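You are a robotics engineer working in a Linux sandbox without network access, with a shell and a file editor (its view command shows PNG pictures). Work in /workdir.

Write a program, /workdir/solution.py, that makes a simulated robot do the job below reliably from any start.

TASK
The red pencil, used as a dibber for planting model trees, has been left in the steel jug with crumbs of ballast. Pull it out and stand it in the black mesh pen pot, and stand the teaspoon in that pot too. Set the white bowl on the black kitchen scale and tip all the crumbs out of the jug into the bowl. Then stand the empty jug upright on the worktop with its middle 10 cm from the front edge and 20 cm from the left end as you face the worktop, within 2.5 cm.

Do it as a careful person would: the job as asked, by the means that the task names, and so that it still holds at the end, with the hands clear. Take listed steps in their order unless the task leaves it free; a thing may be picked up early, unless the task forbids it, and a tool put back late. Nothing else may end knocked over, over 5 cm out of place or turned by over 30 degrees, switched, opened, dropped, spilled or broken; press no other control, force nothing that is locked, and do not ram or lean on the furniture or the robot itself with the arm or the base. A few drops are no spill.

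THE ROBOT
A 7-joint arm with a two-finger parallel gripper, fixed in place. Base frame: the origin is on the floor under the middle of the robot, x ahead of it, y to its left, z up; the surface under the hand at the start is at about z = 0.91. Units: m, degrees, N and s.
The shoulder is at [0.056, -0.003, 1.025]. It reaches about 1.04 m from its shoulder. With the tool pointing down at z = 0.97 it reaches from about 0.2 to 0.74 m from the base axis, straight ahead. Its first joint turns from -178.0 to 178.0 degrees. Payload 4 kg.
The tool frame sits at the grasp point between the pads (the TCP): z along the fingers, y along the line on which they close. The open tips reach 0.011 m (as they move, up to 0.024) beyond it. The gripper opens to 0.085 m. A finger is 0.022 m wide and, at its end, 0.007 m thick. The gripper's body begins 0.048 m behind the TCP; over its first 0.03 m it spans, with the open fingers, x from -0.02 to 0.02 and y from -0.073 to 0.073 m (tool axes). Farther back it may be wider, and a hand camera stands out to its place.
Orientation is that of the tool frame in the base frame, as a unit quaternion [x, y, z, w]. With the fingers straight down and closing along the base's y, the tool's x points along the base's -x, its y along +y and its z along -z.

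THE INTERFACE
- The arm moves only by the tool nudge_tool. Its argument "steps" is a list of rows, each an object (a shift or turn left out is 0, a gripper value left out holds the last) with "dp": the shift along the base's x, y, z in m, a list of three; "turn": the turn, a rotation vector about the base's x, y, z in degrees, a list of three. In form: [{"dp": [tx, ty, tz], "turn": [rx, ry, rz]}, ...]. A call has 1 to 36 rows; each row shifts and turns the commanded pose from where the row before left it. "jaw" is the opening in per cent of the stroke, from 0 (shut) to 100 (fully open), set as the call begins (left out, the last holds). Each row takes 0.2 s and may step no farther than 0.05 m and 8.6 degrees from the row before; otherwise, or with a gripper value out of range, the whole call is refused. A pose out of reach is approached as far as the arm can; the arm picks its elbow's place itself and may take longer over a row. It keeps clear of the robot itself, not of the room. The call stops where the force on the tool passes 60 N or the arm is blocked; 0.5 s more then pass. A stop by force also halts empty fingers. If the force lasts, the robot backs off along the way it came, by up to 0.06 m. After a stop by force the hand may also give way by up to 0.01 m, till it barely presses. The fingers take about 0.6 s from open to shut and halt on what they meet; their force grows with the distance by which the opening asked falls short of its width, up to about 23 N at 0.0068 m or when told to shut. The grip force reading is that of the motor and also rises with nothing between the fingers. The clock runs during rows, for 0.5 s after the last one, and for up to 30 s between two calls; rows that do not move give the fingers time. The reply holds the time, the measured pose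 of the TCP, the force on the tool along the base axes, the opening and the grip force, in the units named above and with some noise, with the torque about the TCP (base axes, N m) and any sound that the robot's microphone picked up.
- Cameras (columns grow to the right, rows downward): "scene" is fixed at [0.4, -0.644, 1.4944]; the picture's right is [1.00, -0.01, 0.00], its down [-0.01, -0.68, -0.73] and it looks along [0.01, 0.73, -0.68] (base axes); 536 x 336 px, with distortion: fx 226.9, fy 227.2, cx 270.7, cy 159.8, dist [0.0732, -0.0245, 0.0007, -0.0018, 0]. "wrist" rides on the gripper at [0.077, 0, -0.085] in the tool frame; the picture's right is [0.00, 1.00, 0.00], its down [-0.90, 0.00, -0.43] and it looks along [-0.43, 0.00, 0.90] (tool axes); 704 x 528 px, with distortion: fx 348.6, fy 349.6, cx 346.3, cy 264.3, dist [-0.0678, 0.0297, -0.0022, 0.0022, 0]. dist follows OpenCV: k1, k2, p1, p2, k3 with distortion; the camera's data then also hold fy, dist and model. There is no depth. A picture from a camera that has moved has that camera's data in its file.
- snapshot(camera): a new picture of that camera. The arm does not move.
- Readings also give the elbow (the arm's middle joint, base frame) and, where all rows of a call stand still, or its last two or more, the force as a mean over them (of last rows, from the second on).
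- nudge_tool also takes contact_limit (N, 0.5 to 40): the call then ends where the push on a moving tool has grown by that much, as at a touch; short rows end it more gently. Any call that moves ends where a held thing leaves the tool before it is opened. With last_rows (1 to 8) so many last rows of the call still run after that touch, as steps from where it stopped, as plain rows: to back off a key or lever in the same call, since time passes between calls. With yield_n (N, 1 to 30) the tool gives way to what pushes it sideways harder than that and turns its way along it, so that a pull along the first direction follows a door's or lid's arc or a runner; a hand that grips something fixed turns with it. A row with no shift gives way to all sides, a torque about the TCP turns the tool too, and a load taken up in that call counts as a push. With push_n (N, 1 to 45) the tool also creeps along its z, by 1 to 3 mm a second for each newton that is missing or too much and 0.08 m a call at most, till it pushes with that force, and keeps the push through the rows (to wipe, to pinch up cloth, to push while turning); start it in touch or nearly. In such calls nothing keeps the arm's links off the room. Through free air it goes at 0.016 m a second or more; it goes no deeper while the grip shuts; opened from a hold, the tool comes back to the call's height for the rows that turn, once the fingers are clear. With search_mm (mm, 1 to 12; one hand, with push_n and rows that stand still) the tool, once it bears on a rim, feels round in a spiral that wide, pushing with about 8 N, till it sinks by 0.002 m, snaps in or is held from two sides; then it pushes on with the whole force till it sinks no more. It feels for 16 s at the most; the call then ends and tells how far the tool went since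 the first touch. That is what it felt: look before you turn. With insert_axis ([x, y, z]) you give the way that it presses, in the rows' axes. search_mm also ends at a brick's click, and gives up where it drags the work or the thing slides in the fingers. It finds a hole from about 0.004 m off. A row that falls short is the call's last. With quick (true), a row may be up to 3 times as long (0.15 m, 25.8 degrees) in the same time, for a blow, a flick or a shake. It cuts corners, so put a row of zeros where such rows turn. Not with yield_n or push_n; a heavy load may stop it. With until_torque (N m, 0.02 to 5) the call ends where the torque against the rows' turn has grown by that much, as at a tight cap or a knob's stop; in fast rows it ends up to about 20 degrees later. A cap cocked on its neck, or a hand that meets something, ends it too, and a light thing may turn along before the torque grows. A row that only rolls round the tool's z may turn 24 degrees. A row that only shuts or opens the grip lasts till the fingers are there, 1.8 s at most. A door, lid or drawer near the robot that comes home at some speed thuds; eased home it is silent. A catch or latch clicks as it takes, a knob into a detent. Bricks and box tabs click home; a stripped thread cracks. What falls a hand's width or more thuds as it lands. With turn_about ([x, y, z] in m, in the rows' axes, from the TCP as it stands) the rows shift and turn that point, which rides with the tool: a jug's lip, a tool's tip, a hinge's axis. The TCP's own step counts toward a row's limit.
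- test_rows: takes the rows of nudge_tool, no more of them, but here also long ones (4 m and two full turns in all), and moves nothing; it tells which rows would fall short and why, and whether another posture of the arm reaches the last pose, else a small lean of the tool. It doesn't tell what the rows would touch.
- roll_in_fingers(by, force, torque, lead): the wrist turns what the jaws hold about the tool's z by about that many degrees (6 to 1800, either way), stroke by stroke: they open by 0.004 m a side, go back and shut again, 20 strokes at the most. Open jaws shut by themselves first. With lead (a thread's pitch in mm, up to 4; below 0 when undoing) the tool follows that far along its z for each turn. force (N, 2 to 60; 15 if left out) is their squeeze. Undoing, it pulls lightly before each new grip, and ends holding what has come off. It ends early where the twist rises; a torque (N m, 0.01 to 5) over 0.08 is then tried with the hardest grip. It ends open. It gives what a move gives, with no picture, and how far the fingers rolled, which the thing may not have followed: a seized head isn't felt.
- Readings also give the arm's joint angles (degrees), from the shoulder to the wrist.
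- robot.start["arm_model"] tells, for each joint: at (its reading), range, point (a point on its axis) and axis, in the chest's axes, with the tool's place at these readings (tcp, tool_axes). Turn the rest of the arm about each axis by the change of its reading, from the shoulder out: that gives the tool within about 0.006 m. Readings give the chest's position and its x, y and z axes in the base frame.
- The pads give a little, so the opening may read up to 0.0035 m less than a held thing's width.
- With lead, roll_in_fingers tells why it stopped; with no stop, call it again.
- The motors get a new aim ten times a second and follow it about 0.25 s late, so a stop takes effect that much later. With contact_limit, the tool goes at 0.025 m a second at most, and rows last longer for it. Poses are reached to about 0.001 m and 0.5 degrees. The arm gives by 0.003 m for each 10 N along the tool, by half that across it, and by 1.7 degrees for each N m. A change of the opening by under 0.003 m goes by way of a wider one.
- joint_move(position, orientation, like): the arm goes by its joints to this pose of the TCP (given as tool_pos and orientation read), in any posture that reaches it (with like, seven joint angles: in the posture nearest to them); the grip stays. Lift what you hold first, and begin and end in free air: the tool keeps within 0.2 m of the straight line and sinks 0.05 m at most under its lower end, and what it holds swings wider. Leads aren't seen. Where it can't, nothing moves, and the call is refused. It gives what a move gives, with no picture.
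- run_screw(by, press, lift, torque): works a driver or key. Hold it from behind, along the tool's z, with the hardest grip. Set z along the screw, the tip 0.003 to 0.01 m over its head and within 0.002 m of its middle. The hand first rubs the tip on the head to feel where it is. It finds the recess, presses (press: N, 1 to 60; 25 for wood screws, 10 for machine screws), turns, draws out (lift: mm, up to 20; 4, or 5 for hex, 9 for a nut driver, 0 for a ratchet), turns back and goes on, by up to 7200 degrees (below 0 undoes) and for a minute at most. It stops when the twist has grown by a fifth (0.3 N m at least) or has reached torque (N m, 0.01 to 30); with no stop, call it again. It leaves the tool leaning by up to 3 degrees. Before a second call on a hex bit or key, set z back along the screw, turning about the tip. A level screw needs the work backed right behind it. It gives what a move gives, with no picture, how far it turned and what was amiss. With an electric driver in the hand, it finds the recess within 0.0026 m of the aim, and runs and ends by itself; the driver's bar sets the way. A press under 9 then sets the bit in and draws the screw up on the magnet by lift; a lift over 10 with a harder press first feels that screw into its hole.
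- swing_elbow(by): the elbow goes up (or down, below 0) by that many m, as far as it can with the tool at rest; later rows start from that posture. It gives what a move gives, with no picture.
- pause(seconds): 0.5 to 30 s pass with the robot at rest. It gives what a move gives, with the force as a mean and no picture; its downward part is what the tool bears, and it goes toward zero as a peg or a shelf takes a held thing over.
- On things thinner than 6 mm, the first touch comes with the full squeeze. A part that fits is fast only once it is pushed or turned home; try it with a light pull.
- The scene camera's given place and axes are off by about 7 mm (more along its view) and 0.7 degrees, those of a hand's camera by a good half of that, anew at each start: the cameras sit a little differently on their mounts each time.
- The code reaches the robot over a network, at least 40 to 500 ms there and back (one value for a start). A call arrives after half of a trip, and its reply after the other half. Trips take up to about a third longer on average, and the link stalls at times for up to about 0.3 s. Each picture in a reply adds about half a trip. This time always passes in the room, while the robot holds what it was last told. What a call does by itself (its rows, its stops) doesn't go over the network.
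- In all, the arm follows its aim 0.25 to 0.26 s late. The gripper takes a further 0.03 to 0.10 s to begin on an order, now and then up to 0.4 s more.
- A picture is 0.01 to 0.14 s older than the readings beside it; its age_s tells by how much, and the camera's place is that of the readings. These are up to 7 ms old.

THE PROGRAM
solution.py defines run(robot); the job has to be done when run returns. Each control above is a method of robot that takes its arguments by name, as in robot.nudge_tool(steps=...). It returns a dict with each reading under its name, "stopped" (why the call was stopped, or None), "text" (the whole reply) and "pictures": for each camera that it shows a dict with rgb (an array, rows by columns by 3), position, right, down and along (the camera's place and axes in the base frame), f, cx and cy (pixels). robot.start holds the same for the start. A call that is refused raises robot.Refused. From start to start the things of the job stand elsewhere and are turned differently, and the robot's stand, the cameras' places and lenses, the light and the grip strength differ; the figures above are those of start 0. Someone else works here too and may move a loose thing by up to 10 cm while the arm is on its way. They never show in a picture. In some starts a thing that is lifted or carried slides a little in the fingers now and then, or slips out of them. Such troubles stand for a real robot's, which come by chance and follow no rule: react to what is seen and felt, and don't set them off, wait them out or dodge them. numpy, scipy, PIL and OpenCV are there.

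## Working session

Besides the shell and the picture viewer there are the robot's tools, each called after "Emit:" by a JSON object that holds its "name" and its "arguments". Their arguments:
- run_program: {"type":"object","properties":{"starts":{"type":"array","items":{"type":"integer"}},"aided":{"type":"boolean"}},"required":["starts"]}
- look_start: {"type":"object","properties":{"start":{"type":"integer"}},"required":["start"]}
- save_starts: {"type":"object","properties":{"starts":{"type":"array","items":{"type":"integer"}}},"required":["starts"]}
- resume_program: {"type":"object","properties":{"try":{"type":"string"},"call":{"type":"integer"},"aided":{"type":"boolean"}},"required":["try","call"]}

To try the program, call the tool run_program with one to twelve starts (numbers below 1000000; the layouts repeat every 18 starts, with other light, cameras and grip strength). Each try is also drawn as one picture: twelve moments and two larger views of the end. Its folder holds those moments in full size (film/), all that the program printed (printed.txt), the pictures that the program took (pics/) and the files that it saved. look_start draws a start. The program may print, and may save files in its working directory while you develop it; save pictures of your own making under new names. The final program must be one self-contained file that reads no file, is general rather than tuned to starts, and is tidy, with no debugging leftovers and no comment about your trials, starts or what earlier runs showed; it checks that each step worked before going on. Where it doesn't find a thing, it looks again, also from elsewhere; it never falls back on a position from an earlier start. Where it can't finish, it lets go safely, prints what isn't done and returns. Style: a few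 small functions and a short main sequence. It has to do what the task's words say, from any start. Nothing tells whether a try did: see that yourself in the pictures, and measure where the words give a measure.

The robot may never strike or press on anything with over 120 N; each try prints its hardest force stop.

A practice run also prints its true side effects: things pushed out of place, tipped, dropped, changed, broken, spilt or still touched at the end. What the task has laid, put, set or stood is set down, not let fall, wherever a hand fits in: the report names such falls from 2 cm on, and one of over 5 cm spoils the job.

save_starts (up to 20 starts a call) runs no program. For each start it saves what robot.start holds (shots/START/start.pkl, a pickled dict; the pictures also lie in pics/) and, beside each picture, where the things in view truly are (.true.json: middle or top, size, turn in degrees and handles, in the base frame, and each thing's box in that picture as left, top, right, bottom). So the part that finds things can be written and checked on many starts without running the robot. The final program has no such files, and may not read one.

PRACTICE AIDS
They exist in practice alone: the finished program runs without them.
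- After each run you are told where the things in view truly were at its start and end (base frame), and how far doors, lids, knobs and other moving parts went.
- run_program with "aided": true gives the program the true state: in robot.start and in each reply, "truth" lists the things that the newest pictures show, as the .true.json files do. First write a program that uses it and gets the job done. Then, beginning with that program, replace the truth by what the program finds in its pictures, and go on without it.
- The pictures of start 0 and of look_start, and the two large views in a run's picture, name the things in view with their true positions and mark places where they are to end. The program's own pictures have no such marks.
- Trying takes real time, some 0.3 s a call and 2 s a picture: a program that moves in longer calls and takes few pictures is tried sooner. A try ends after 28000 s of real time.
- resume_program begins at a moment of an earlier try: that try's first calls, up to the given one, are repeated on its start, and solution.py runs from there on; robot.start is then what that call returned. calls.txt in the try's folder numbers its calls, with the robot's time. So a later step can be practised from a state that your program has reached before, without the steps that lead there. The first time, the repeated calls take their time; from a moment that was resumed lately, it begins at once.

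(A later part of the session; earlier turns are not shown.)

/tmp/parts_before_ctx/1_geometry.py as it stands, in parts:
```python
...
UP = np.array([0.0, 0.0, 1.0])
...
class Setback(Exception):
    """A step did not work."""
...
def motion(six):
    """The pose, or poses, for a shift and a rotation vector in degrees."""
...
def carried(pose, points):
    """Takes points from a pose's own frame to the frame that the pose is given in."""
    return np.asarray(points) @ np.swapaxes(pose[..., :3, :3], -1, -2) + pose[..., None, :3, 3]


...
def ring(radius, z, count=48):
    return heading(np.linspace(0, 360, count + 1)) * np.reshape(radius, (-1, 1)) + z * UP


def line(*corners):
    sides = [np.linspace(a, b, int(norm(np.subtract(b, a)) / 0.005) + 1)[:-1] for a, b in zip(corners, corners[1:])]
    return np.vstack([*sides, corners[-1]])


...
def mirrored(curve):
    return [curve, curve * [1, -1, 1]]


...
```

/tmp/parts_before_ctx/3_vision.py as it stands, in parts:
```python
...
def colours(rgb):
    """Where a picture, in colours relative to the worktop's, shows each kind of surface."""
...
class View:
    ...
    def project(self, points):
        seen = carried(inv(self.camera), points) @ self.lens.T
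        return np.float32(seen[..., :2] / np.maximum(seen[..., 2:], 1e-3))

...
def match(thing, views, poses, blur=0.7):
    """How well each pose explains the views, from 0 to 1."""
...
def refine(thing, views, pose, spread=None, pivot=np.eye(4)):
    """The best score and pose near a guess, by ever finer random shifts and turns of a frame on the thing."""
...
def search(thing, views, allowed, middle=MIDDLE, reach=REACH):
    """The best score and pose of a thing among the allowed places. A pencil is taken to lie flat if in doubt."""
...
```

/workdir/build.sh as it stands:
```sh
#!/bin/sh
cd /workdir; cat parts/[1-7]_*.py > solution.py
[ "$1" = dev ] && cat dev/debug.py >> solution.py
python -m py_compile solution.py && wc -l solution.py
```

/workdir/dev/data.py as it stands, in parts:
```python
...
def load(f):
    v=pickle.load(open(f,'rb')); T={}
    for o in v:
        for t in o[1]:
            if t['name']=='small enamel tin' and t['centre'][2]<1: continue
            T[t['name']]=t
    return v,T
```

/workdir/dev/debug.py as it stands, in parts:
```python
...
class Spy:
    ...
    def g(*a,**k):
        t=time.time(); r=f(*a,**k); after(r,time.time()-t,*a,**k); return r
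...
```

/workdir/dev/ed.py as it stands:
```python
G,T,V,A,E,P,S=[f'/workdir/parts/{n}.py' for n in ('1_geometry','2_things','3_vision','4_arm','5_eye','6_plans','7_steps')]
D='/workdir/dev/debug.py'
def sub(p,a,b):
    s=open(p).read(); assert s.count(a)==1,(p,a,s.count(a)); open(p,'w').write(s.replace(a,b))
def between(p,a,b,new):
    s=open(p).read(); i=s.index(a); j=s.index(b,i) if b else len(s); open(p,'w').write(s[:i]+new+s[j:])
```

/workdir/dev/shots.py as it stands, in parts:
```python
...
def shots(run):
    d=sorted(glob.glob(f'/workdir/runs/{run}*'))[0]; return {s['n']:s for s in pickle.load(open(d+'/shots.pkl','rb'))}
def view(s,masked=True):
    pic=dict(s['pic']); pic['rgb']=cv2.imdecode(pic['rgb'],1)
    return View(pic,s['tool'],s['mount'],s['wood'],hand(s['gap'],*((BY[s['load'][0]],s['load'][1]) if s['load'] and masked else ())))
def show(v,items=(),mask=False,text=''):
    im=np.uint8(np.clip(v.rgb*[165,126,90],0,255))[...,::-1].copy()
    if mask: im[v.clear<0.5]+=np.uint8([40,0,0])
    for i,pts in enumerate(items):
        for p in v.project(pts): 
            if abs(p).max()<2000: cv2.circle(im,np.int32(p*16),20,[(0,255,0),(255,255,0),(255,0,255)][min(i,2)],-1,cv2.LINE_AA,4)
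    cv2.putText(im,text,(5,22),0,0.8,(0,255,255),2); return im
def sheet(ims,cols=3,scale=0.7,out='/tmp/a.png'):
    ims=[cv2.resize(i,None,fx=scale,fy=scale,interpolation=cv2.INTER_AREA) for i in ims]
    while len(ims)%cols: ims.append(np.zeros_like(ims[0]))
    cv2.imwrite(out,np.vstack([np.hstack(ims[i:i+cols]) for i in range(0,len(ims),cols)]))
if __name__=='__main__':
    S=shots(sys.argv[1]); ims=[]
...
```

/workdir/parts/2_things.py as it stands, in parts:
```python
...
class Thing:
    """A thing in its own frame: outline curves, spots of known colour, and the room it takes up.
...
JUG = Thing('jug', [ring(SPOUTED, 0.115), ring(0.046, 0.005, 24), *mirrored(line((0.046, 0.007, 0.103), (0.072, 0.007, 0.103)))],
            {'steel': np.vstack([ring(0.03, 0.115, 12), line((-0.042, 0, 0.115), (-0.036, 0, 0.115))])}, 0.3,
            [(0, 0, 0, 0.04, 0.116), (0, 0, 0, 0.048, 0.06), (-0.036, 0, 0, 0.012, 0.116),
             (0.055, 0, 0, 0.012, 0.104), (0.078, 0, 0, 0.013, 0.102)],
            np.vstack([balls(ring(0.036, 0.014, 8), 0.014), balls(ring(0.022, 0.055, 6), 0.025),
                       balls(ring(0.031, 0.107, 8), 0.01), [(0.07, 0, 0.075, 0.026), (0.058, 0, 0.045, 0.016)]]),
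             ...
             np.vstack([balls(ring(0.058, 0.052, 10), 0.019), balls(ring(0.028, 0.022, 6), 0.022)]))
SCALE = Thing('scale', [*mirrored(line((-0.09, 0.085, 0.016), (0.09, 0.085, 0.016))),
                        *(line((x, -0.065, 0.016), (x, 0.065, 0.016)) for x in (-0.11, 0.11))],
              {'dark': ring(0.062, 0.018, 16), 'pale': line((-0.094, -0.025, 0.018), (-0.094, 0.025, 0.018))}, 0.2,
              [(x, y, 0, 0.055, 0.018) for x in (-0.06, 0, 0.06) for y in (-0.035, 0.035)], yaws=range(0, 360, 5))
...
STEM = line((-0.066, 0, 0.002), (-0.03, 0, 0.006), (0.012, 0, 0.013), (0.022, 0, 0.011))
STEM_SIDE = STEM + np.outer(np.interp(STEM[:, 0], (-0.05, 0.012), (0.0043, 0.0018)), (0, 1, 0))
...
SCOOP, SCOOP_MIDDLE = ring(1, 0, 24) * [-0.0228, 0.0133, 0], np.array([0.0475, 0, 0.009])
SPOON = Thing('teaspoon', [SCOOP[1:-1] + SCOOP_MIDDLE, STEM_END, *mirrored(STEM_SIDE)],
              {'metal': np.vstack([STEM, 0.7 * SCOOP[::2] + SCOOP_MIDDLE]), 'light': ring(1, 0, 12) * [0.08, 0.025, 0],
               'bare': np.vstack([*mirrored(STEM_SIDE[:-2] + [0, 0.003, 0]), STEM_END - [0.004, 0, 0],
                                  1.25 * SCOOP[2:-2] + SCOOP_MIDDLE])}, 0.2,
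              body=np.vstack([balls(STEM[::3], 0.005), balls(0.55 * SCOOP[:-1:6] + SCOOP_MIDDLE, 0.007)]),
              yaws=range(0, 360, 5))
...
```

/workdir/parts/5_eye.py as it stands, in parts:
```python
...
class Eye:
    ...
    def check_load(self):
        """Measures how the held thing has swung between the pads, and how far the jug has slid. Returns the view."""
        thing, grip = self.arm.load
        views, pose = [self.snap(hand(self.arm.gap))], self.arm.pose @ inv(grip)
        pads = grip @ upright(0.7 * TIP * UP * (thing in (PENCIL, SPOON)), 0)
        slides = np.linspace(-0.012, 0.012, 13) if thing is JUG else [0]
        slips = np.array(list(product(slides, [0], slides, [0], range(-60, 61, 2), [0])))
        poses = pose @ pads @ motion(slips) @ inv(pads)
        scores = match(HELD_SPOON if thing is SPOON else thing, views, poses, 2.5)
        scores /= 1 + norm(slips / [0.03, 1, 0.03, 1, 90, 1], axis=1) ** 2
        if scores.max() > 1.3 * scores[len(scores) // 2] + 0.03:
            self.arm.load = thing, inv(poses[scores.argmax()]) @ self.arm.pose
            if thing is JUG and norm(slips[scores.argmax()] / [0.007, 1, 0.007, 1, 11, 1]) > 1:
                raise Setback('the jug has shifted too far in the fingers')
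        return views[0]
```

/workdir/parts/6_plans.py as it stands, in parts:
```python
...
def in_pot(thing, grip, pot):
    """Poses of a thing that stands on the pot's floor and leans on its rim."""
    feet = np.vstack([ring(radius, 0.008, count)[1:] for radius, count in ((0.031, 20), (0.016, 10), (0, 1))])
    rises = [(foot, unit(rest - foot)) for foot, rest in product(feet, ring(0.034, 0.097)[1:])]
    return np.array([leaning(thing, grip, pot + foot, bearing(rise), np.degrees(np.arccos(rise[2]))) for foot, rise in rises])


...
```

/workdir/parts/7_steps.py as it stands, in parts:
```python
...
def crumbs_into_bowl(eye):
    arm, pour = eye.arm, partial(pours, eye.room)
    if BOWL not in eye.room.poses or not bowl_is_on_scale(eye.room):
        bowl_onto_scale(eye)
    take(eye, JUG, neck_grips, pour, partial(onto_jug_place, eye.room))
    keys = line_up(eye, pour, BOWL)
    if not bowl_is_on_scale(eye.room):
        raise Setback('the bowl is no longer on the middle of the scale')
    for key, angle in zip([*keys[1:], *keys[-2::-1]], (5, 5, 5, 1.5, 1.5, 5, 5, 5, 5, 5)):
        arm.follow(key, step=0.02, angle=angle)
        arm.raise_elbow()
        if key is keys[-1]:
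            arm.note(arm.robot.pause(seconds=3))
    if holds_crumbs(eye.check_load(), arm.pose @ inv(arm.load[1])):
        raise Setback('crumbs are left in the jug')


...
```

```bash
cd /workdir/dev && python - <<'EOF'
from ed import *
sub(T,"""{'dark': ring(0.062, 0.018, 16), 'pale': line((-0.094, -0.025, 0.018), (-0.094, 0.025, 0.018))}, 0.2,""","""{'dark': ring(0.062, 0.018, 16), 'pale': np.vstack(mirrored(DISPLAY))}, 0.2,""")
sub(T,"SCALE = Thing(","DISPLAY = line((-0.097, 0.012, 0.018), (-0.097, 0.023, 0.018), (-0.076, 0.023, 0.018))\nSCALE = Thing(")
sub(E,'''            if thing is JUG and norm(slips[scores.argmax()] / [0.007, 1, 0.007, 1, 11, 1]) > 1:
                raise Setback('the jug has shifted too far in the fingers')
''','')
sub(S,'''        raise Setback('the bowl is no longer on the middle of the scale')
''','''        raise Setback('the bowl is no longer on the middle of the scale')
    if arm.load[1][2, 3] > 0.109:
        raise Setback('the jug has slid too far down between the fingers')
''')
EOF
cd .. && ./build.sh dev
```

```text
1120 solution.py
```

Emit:
{"name": "run_program", "arguments": {"starts": [37,41,43,45,47,48], "aided": true}}

```text
start 37: the program ran to its end; ended at 464 s after 235 calls; force stops 0; side effects: none; picture: runs/036_start37/film.png
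truly, at the start (base frame, m): pencil middle [0.667, 0.299, 0.914], turned -131.0 degrees; pen pot middle [0.475, 0.161, 0.959], turned -86.0 degrees; teaspoon middle [0.439, -0.277, 0.917], turned -85.0 degrees; mixing bowl middle [0.51, -0.483, 0.944], turned -87.0 degrees; kitchen scale pan top [0.616, -0.05, 0.928], turned -90.0 degrees; ballast jug middle [0.737, 0.176, 0.968], turned -40.0 degrees; kitchen scale tare button middle [0.512, -0.105, 0.929], slid to -0.0 (shut 0.0, open 0.002); kitchen scale middle [0.598, -0.05, 0.919], turned -90.0 degrees
truly, at the end (base frame, m): pencil middle [0.488, 0.152, 0.986], turned -39.0 degrees; pen pot middle [0.475, 0.161, 0.959], turned -86.0 degrees; teaspoon middle [0.49, 0.187, 0.983], turned -114.0 degrees; mixing bowl middle [0.622, -0.05, 0.962], turned -89.0 degrees; kitchen scale pan top [0.616, -0.05, 0.928], turned -90.0 degrees; ballast jug middle [0.477, 0.311, 0.968], turned 94.0 degrees; small enamel tin middle [0.62, 0.348, 1.018], turned -180.0 degrees; small enamel tin middle [0.62, 0.348, 0.946], turned -180.0 degrees; kitchen scale middle [0.598, -0.05, 0.919], turned -90.0 degrees
truly, parts that move: kitchen scale tare button slides from 0 (shut) to 2 (open) mm: -0 at the start, -0 to -0 on the way, -0 at the end; top left hobby cupboard drawer slides from 0 (shut) to 475 (open) mm: 0 at the start, 0 to 0 on the way, 0 at the end; second left hobby cupboard drawer slides from 0 (shut) to 475 (open) mm: 0 at the start, 0 to 0 on the way, 0 at the end; left hobby cupboard cupboard door turns from 0 (shut) to 94 (open) degrees: 0 at the start, 0 to 0 on the way, 0 at the end
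All done.
calls 235 real 510s cpu 102s

start 41: the program ran to its end; ended at 512 s after 224 calls; force stops 0; side effects: none; picture: runs/036_start41/film.png
truly, at the start (base frame, m): pencil middle [0.667, 0.298, 0.914], turned -131.0 degrees; pen pot middle [0.421, 0.126, 0.959], turned -57.0 degrees; teaspoon middle [0.51, -0.638, 0.917], turned 60.0 degrees; mixing bowl middle [0.607, -0.317, 0.944], turned -165.0 degrees; kitchen scale pan top [0.616, -0.05, 0.928], turned -90.0 degrees; ballast jug middle [0.723, 0.148, 0.968], turned -40.0 degrees; hobby cupboard worktop top [0.688, -0.6, 0.91], turned -90.0 degrees; kitchen scale tare button middle [0.512, -0.105, 0.929], slid to -0.0 (shut 0.0, open 0.002); kitchen scale middle [0.598, -0.05, 0.919], turned -90.0 degrees
truly, at the end (base frame, m): pencil middle [0.433, 0.115, 0.986], turned -28.0 degrees; pen pot middle [0.421, 0.126, 0.959], turned -57.0 degrees; teaspoon middle [0.427, 0.13, 0.974], turned 100.0 degrees; mixing bowl middle [0.617, -0.051, 0.962], turned -106.0 degrees; ballast jug middle [0.482, 0.291, 0.968], turned -59.0 degrees; hobby cupboard worktop top [0.688, -0.6, 0.91], turned -90.0 degrees; small enamel tin middle [0.62, 0.348, 1.018], turned 180.0 degrees; small enamel tin middle [0.62, 0.348, 0.946], turned 180.0 degrees
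truly, parts that move: kitchen scale tare button slides from 0 (shut) to 2 (open) mm: -0 at the start, -0 to -0 on the way, -0 at the end; top left hobby cupboard drawer slides from 0 (shut) to 475 (open) mm: 0 at the start, 0 to 0 on the way, 0 at the end; second left hobby cupboard drawer slides from 0 (shut) to 475 (open) mm: 0 at the start, 0 to 0 on the way, 0 at the end
All done.
calls 224 real 514s cpu 86s

start 43: the program ran to its end; ended at 570 s after 258 calls; force stops 0; side effects: none; picture: runs/036_start43/film.png
truly, at the start (base frame, m): pencil middle [0.667, 0.348, 0.914], turned -131.0 degrees; pen pot middle [0.443, 0.166, 0.959], turned -71.0 degrees; teaspoon middle [0.475, -0.413, 0.917], turned -32.0 degrees; mixing bowl middle [0.651, -0.267, 0.944], turned -102.0 degrees; kitchen scale pan top [0.616, 0.0, 0.928], turned -90.0 degrees; ballast jug middle [0.723, 0.181, 0.968], turned -40.0 degrees; kitchen scale tare button middle [0.512, -0.055, 0.929], slid to -0.0 (shut 0.0, open 0.002)
truly, at the end (base frame, m): pencil middle [0.454, 0.157, 0.985], turned -40.0 degrees; pen pot middle [0.442, 0.168, 0.959], turned -71.0 degrees; teaspoon middle [0.457, 0.193, 0.983], turned -114.0 degrees; mixing bowl middle [0.62, 0.004, 0.962], turned -81.0 degrees; kitchen scale pan top [0.616, 0.0, 0.928], turned -90.0 degrees; ballast jug middle [0.481, 0.359, 0.968], turned 94.0 degrees; small enamel tin middle [0.62, 0.398, 1.018], turned 180.0 degrees; small enamel tin middle [0.62, 0.398, 0.946], turned 180.0 degrees; kitchen scale middle [0.598, 0.0, 0.919], turned -90.0 degrees
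truly, parts that move: kitchen scale tare button slides from 0 (shut) to 2 (open) mm: -0 at the start, -0 to -0 on the way, -0 at the end; top left hobby cupboard drawer slides from 0 (shut) to 475 (open) mm: 0 at the start, 0 to 0 on the way, 0 at the end
Setback: the pencil slipped out of the fingers.
Setback: the pencil is no longer where it was.
All done.
calls 258 real 573s cpu 108s

start 45: the program ran to its end; ended at 485 s after 248 calls; force stops 0; side effects: none; picture: runs/036_start45/film.png
truly, at the start (base frame, m): pencil middle [0.575, 0.29, 1.033], turned -102.0 degrees; pen pot middle [0.428, 0.16, 0.959], turned -23.0 degrees; teaspoon middle [0.479, -0.604, 0.917], turned 24.0 degrees; mixing bowl middle [0.426, -0.198, 0.944], turned -13.0 degrees; kitchen scale pan top [0.566, 0.0, 0.928], turned -90.0 degrees; ballast jug middle [0.587, 0.229, 0.968], turned -40.0 degrees; hobby cupboard worktop top [0.638, -0.55, 0.91], turned -90.0 degrees; kitchen scale tare button middle [0.462, -0.055, 0.929], slid to -0.0 (shut 0.0, open 0.002); kitchen scale middle [0.548, 0.0, 0.919], turned -90.0 degrees
truly, at the end (base frame, m): pencil middle [0.434, 0.174, 0.985], turned -105.0 degrees; pen pot middle [0.428, 0.16, 0.959], turned -23.0 degrees; teaspoon middle [0.45, 0.14, 0.983], turned 149.0 degrees; mixing bowl middle [0.574, 0.001, 0.962], turned -31.0 degrees; kitchen scale pan top [0.566, 0.0, 0.928], turned -90.0 degrees; ballast jug middle [0.44, 0.341, 0.968], turned -28.0 degrees; small enamel tin middle [0.57, 0.398, 1.018], turned -180.0 degrees; small enamel tin middle [0.57, 0.398, 0.946], turned 180.0 degrees; kitchen scale middle [0.548, 0.0, 0.919], turned -90.0 degrees
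truly, parts that move: kitchen scale tare button slides from 0 (shut) to 2 (open) mm: -0 at the start, -0 to -0 on the way, -0 at the end
Setback: the jug has slid too far down between the fingers.
All done.
calls 248 real 536s cpu 104s

start 47: the program ran to its end; ended at 469 s after 219 calls; force stops 0; side effects: none; picture: runs/036_start47/film.png
truly, at the start (base frame, m): pencil middle [0.667, 0.298, 0.914], turned -131.0 degrees; pen pot middle [0.491, 0.115, 0.959], turned -89.0 degrees; teaspoon middle [0.747, -0.372, 0.917], turned 110.0 degrees; mixing bowl middle [0.549, -0.315, 0.944], turned 159.0 degrees; kitchen scale pan top [0.616, -0.05, 0.928], turned -90.0 degrees; ballast jug middle [0.725, 0.174, 0.968], turned -40.0 degrees; hobby cupboard worktop top [0.688, -0.6, 0.91], turned -90.0 degrees; kitchen scale tare button middle [0.512, -0.105, 0.929], slid to -0.0 (shut 0.0, open 0.002); kitchen scale middle [0.598, -0.05, 0.919], turned -90.0 degrees; small enamel tin middle [0.62, 0.348, 1.018], turned 180.0 degrees
truly, at the end (base frame, m): pencil middle [0.496, 0.097, 0.986], turned -44.0 degrees; pen pot middle [0.491, 0.115, 0.959], turned -89.0 degrees; teaspoon middle [0.494, 0.116, 0.973], turned 66.0 degrees; mixing bowl middle [0.617, -0.051, 0.962], turned 179.0 degrees; kitchen scale pan top [0.616, -0.05, 0.928], turned -90.0 degrees; ballast jug middle [0.475, 0.309, 0.968], turned 102.0 degrees; hobby cupboard worktop top [0.688, -0.6, 0.91], turned -90.0 degrees; small enamel tin middle [0.62, 0.348, 1.018], turned 180.0 degrees; small enamel tin middle [0.62, 0.348, 0.946], turned 180.0 degrees; kitchen scale middle [0.598, -0.05, 0.919], turned -90.0 degrees; kitchen scale tare button middle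 [0.512, -0.105, 0.929], slid to -0.0 (shut 0.0, open 0.002)
truly, parts that move: kitchen scale tare button slides from 0 (shut) to 2 (open) mm: -0 at the start, -0 to -0 on the way, -0 at the end; top left hobby cupboard drawer slides from 0 (shut) to 475 (open) mm: 0 at the start, 0 to 0 on the way, 0 at the end; second left hobby cupboard drawer slides from 0 (shut) to 475 (open) mm: 0 at the start, 0 to 0 on the way, 0 at the end
All done.
calls 219 real 492s cpu 84s

start 48: the program ran to its end; ended at 510 s after 230 calls; force stops 0; side effects: none; picture: runs/036_start48/film.png
truly, at the start (base frame, m): pencil middle [0.572, 0.34, 1.051], turned -91.0 degrees; pen pot middle [0.37, 0.028, 0.959], turned -106.0 degrees; teaspoon middle [0.477, -0.591, 0.917], turned 103.0 degrees; mixing bowl middle [0.493, -0.427, 0.944], turned -89.0 degrees; kitchen scale pan top [0.566, 0.0, 0.928], turned -90.0 degrees; ballast jug middle [0.623, 0.258, 0.968], turned -40.0 degrees; hobby cupboard worktop top [0.638, -0.55, 0.91], turned -90.0 degrees; small enamel tin middle [0.57, 0.398, 1.018], turned 180.0 degrees; small enamel tin middle [0.57, 0.398, 0.946], turned 180.0 degrees
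truly, at the end (base frame, m): pencil middle [0.374, 0.012, 0.986], turned -64.0 degrees; pen pot middle [0.37, 0.028, 0.959], turned -106.0 degrees; teaspoon middle [0.374, 0.023, 0.974], turned -118.0 degrees; mixing bowl middle [0.568, 0.001, 0.962], turned -66.0 degrees; kitchen scale pan top [0.566, 0.0, 0.928], turned -90.0 degrees; ballast jug middle [0.436, 0.341, 0.968], turned -41.0 degrees; hobby cupboard worktop top [0.638, -0.55, 0.91], turned -90.0 degrees; small enamel tin middle [0.57, 0.398, 1.018], turned 180.0 degrees; small enamel tin middle [0.57, 0.398, 0.946], turned 180.0 degrees; kitchen scale middle [0.548, 0.0, 0.919], turned -90.0 degrees
truly, parts that move: kitchen scale tare button slides from 0 (shut) to 2 (open) mm: -0 at the start, -0 to -0 on the way, -0 at the end
Setback: the teaspoon has been moved.
All done.
calls 230 real 513s cpu 91s
```

```bash
cd /workdir/dev && cat > ends.py <<'EOF'
# last wrist picture (jug from above) of each run, cropped
import sys,glob,cv2,numpy as np
ims=[]
for pat in sys.argv[1:]:
  for d in sorted(glob.glob(f'/workdir/runs/{pat}*')):
    f=sorted(glob.glob(d+'/pics/*wrist.png'))[-1]; im=cv2.imread(f)[60:380,190:510].copy()
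    im=cv2.resize(im,(250,250)); cv2.putText(im,d.split('/')[-1],(3,18),0,0.55,(0,255,255),2); ims.append(im)
while len(ims)%5: ims.append(np.zeros_like(ims[0]))
cv2.imwrite('/tmp/a.png',np.vstack([np.hstack(ims[i:i+5]) for i in range(0,len(ims),5)]))
EOF
python ends.py 035 036; ls ../runs/036_start45/film | head -20; grep -h "inpot\|SETBACK\|REFUSED" ../runs/03[56]*/log.txt | cut -c1-110
```

```text
00_0s.png
01_29s.png
02_70s.png
03_98s.png
04_117s.png
05_147s.png
06_173s.png
07_220s.png
08_263s.png
09_332s.png
10_390s.png
11_485s.png
   REFUSED joint_move it found no way there; nothing moved
 inpot 0.73 err[0.3 -0.5 0.5] yaw 120/-60 slope 55 tilt 55/100 z[0.913, 1.059]
 inpot 0.29 err[28 -35 -8.5] yaw 94/-30 slope 68 tilt 68/85 z[0.909, 1.052]
   REFUSED joint_move it found no way there; nothing moved
SETBACK 179 the jug has shifted too far in the fingers
SETBACK 48 the pencil slipped out of the fingers
 inpot 0.70 err[0.8 0.3 5.5] yaw 151/-29 slope 54 tilt 54/108 z[0.913, 1.058]
 inpot 0.29 err[-9.9 -12 -19] yaw 153/175 slope 50 tilt 50/79 z[0.909, 1.051]
SETBACK 252 the jug has shifted too far in the fingers
   REFUSED joint_move it found no way there; nothing moved
 inpot 0.71 err[0.4 0.1 5.7] yaw -36/-36 slope 54 tilt 54/102 z[0.913, 1.058]
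 inpot 0.35 err[17 -23 7.3] yaw -76/73 slope 81 tilt 82/60 z[0.913, 1.042]
SETBACK 60 the jug was in the way of the pencil
 inpot 0.75 err[0.2 -0.3 0.5] yaw -28/-28 slope 54 tilt 54/111 z[0.913, 1.058]
 inpot 0.30 err[-8.4 28 -12] yaw 161/-162 slope 59 tilt 59/81 z[0.909, 1.051]
   REFUSED joint_move it found no way there; nothing moved
 inpot 0.70 err[1.0 -1.5 4.4] yaw -39/-39 slope 53 tilt 53/88 z[0.913, 1.059]
 inpot 0.28 err[-5.3 -24 -14] yaw 142/-114 slope 50 tilt 51/83 z[0.913, 1.053]
   REFUSED joint_move it found no way there; nothing moved
   REFUSED joint_move it found no way there; nothing moved
 inpot 0.75 err[0.7 -0.8 1.8] yaw -27/-28 slope 53 tilt 53/105 z[0.913, 1.058]
 inpot 0.32 err[16 -23 12] yaw 29/100 slope 81 tilt 81/57 z[0.91, 1.038]
SETBACK 51 the pencil slipped out of the fingers
SETBACK 71 the pencil is no longer where it was
 inpot 0.70 err[0.9 -0.5 6.4] yaw -40/-40 slope 54 tilt 54/102 z[0.913, 1.058]
 inpot 0.27 err[-7.0 -26 -17] yaw 143/-114 slope 50 tilt 50/83 z[0.913, 1.053]
   REFUSED joint_move it found no way there; nothing moved
 inpot 0.67 err[-3.0 -3.9 -4.2] yaw -106/-105 slope 55 tilt 55/66 z[0.912, 1.058]
 inpot 0.27 err[2.3 40 -5.3] yaw -67/149 slope 71 tilt 71/83 z[0.913, 1.054]
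SETBACK 185 the jug has slid too far down between the fingers
 inpot 0.70 err[0.7 -0.9 4.0] yaw -35/-34 slope 54 tilt 54/94 z[0.913, 1.059]
 inpot 0.38 err[14 -27 12] yaw -108/66 slope 84 tilt 85/54 z[0.912, 1.034]
 inpot 0.68 err[1.2 -2.0 2.2] yaw -61/-62 slope 53 tilt 53/55 z[0.913, 1.059]
SETBACK 89 the teaspoon has been moved
   REFUSED joint_move it found no way there; nothing moved
 inpot 0.32 err[-1.6 -0.1 1.5] yaw -128/-118 slope 56 tilt 56/60 z[0.909, 1.038]
```

View /tmp/a.png

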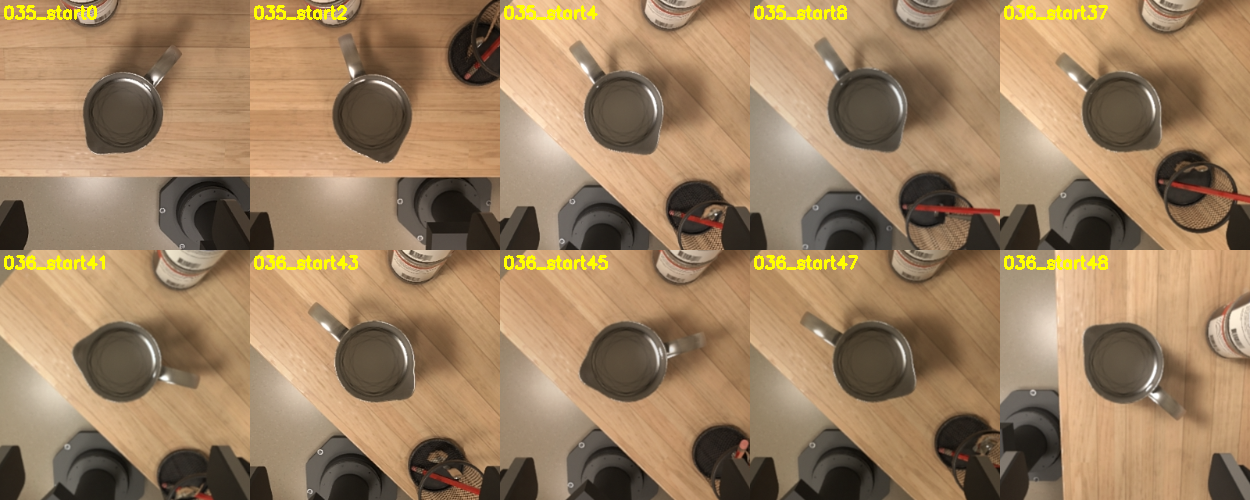

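```bash
cd /workdir/dev && cat > t_inpot.py <<'EOF'
from shots import *
import re,os
exec(open('/workdir/parts/6_plans.py').read())
def cases():
    for d in sorted(glob.glob('/workdir/runs/03[2-9]*/log.txt'))+sorted(glob.glob('/workdir/runs/0[4-9]*/log.txt')):
        run=d.split('/')[3]; L=open(d).read().split('\n'); I=[k for k,l in enumerate(L) if 'inpot' in l]
        if len(I)<2: continue
        S=shots(run); i=I[-1]; ns=[int(re.search(r'#(\d+)',l)[1])+2 for l in L[:i] if l.startswith(' go')]
        k=max(n for n in S if n<ns[-2] and S[n]['load']); ns=[n for n in ns if n>k][:2]
        j=[k for k,l in enumerate(L[:I[0]]) if l.startswith(' go')][-2:]; before=[int(re.search(r'#(\d+)',L[k])[1])+2 for k in j]
        yield run,[S[n] for n in ns],S[k],[S[n] for n in before if n in S],S[min(n for n in S if n>ns[-1]+2)]
if __name__=='__main__':
    ims=[]
    for run,ss,held,_,after in list(cases())[3:]:
        for s in ss:
            v=view(s); im=show(v); c=np.int32(v.project(s['poses']['pen pot'][:3,3][None]+0.08*UP)[0]); c=np.clip(c,130,[704-130,528-130])
            im=im[c[1]-130:c[1]+130,c[0]-130:c[0]+130].copy(); cv2.putText(im,run[-4:],(3,18),0,0.55,(0,255,255),2); ims.append(im)
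    sheet(ims,6,1)
EOF
OMP_NUM_THREADS=1 python t_inpot.py
```

```text
(no output)
```

View /tmp/a.png

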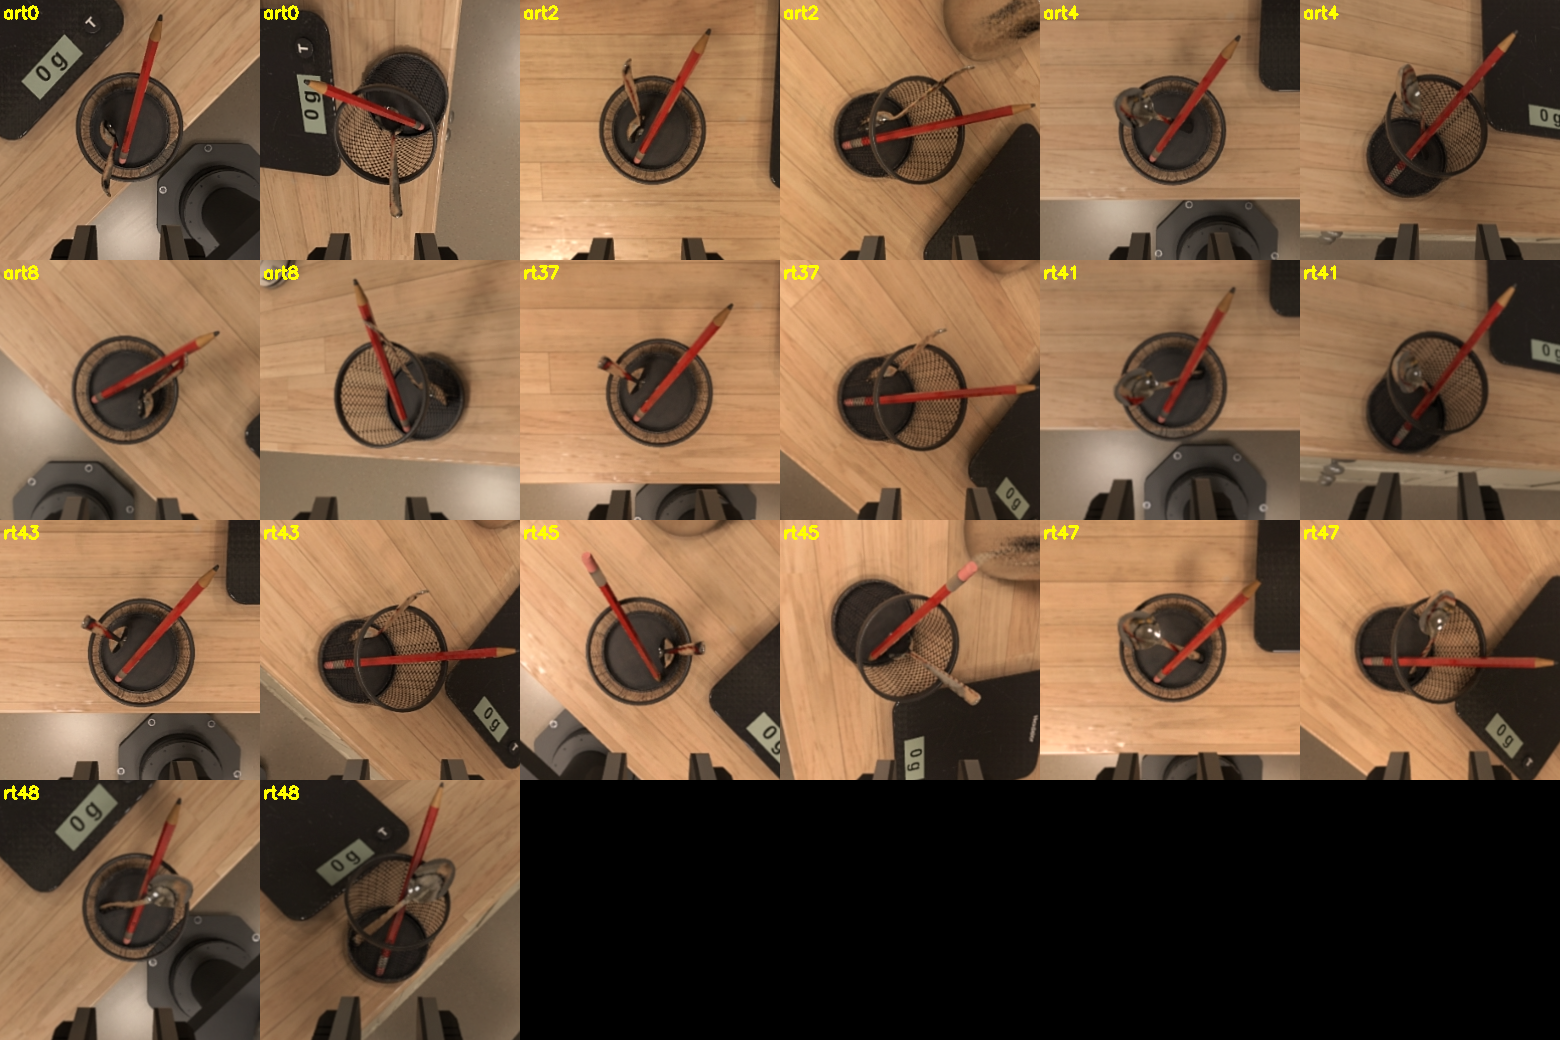

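```bash
cd /workdir/dev && cat > t_inpot2.py <<'EOF'
from t_inpot import *
from multiprocessing import Pool
cv2.setNumThreads(1)
ROD=Thing('s',[SCOOP[1:-1]+SCOOP_MIDDLE,*mirrored(STEM_SIDE)],{'not red':STEM},0)
def fit(ss,grip,mode):
    vs=[view(s) for s in ss]; pot=ss[-1]['poses']['pen pot']
    for v in vs:
        v.edges=v.edges*(1-cv2.dilate(v.colours['red'],np.ones((7,7))))[...,None]
        m=np.ones_like(v.clear); cv2.polylines(m,[np.int32(v.project(carried(pot,ring(0.039,0.097))))],False,0,9); v.edges=v.edges*m[...,None]
    P=in_pot(SPOON,grip,pot[:3,3]); P=np.vstack([P@motion([0,0,0.007,r,0,0])@motion([0,0,-0.007,0,0,0]) for r in (0,60,120,180,240,300)])
    sc=np.concatenate([match(ROD,vs,P[i:i+3000],2) for i in range(0,len(P),3000)])
    return max([refine(ROD,vs,P[i],[0.003,0.003,0.003,20,3,3]) for i in np.argsort(-sc)[:4]],key=lambda x:x[0])
def one(c):
    run,ss,held,before,after=c; g=held['load'][1]; sc,p=fit(ss,g,0); t=ss[-1]['truth'].get('teaspoon') or ss[0]['truth'].get('teaspoon')
    neg=fit(before,g,0)[0] if len(before)==2 else -1
    return f"{run} end{np.sign(g[0,0]):+.0f} {sc:.2f} neg {neg:.2f} err {(carried(p,[[0,0,0.007]])[0]-t['centre'])*1e3}"
if __name__=='__main__':
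    with Pool(2) as p: print('\n'.join(p.map(one,list(cases()))))
EOF
time OMP_NUM_THREADS=1 python t_inpot2.py
```

```text
032_start15 end+1 0.34 neg 0.29 err [-22.6  34.6  -5.5]
032_start3 end-1 0.21 neg 0.19 err [-0.   0.4 -0.9]
032_start8 end+1 0.33 neg 0.30 err [-4.8 16.1 -7.4]
035_start0 end+1 0.24 neg 0.23 err [ 2.5  4.9 -5.9]
035_start2 end+1 0.31 neg 0.23 err [ -3.5   0.4 -12.4]
035_start4 end-1 0.21 neg 0.19 err [-13.1  27.3   9.6]
035_start8 end+1 0.29 neg 0.31 err [-16.1 -17.3  -2.3]
036_start37 end+1 0.34 neg 0.31 err [-12.4  14.5 -10.2]
036_start41 end-1 0.25 neg 0.21 err [13.1 19.1 12.1]
036_start43 end+1 0.37 neg 0.29 err [-15.   15.3 -10.3]
036_start45 end+1 0.25 neg 0.23 err [ 13.5  25.9 -13. ]
036_start47 end-1 0.21 neg 0.20 err [-20.8  28.1   9.7]
036_start48 end-1 0.32 neg 0.22 err [-1.5 -1.1  1. ]
real	0m14.269s
user	0m24.167s
sys	0m1.791s
```

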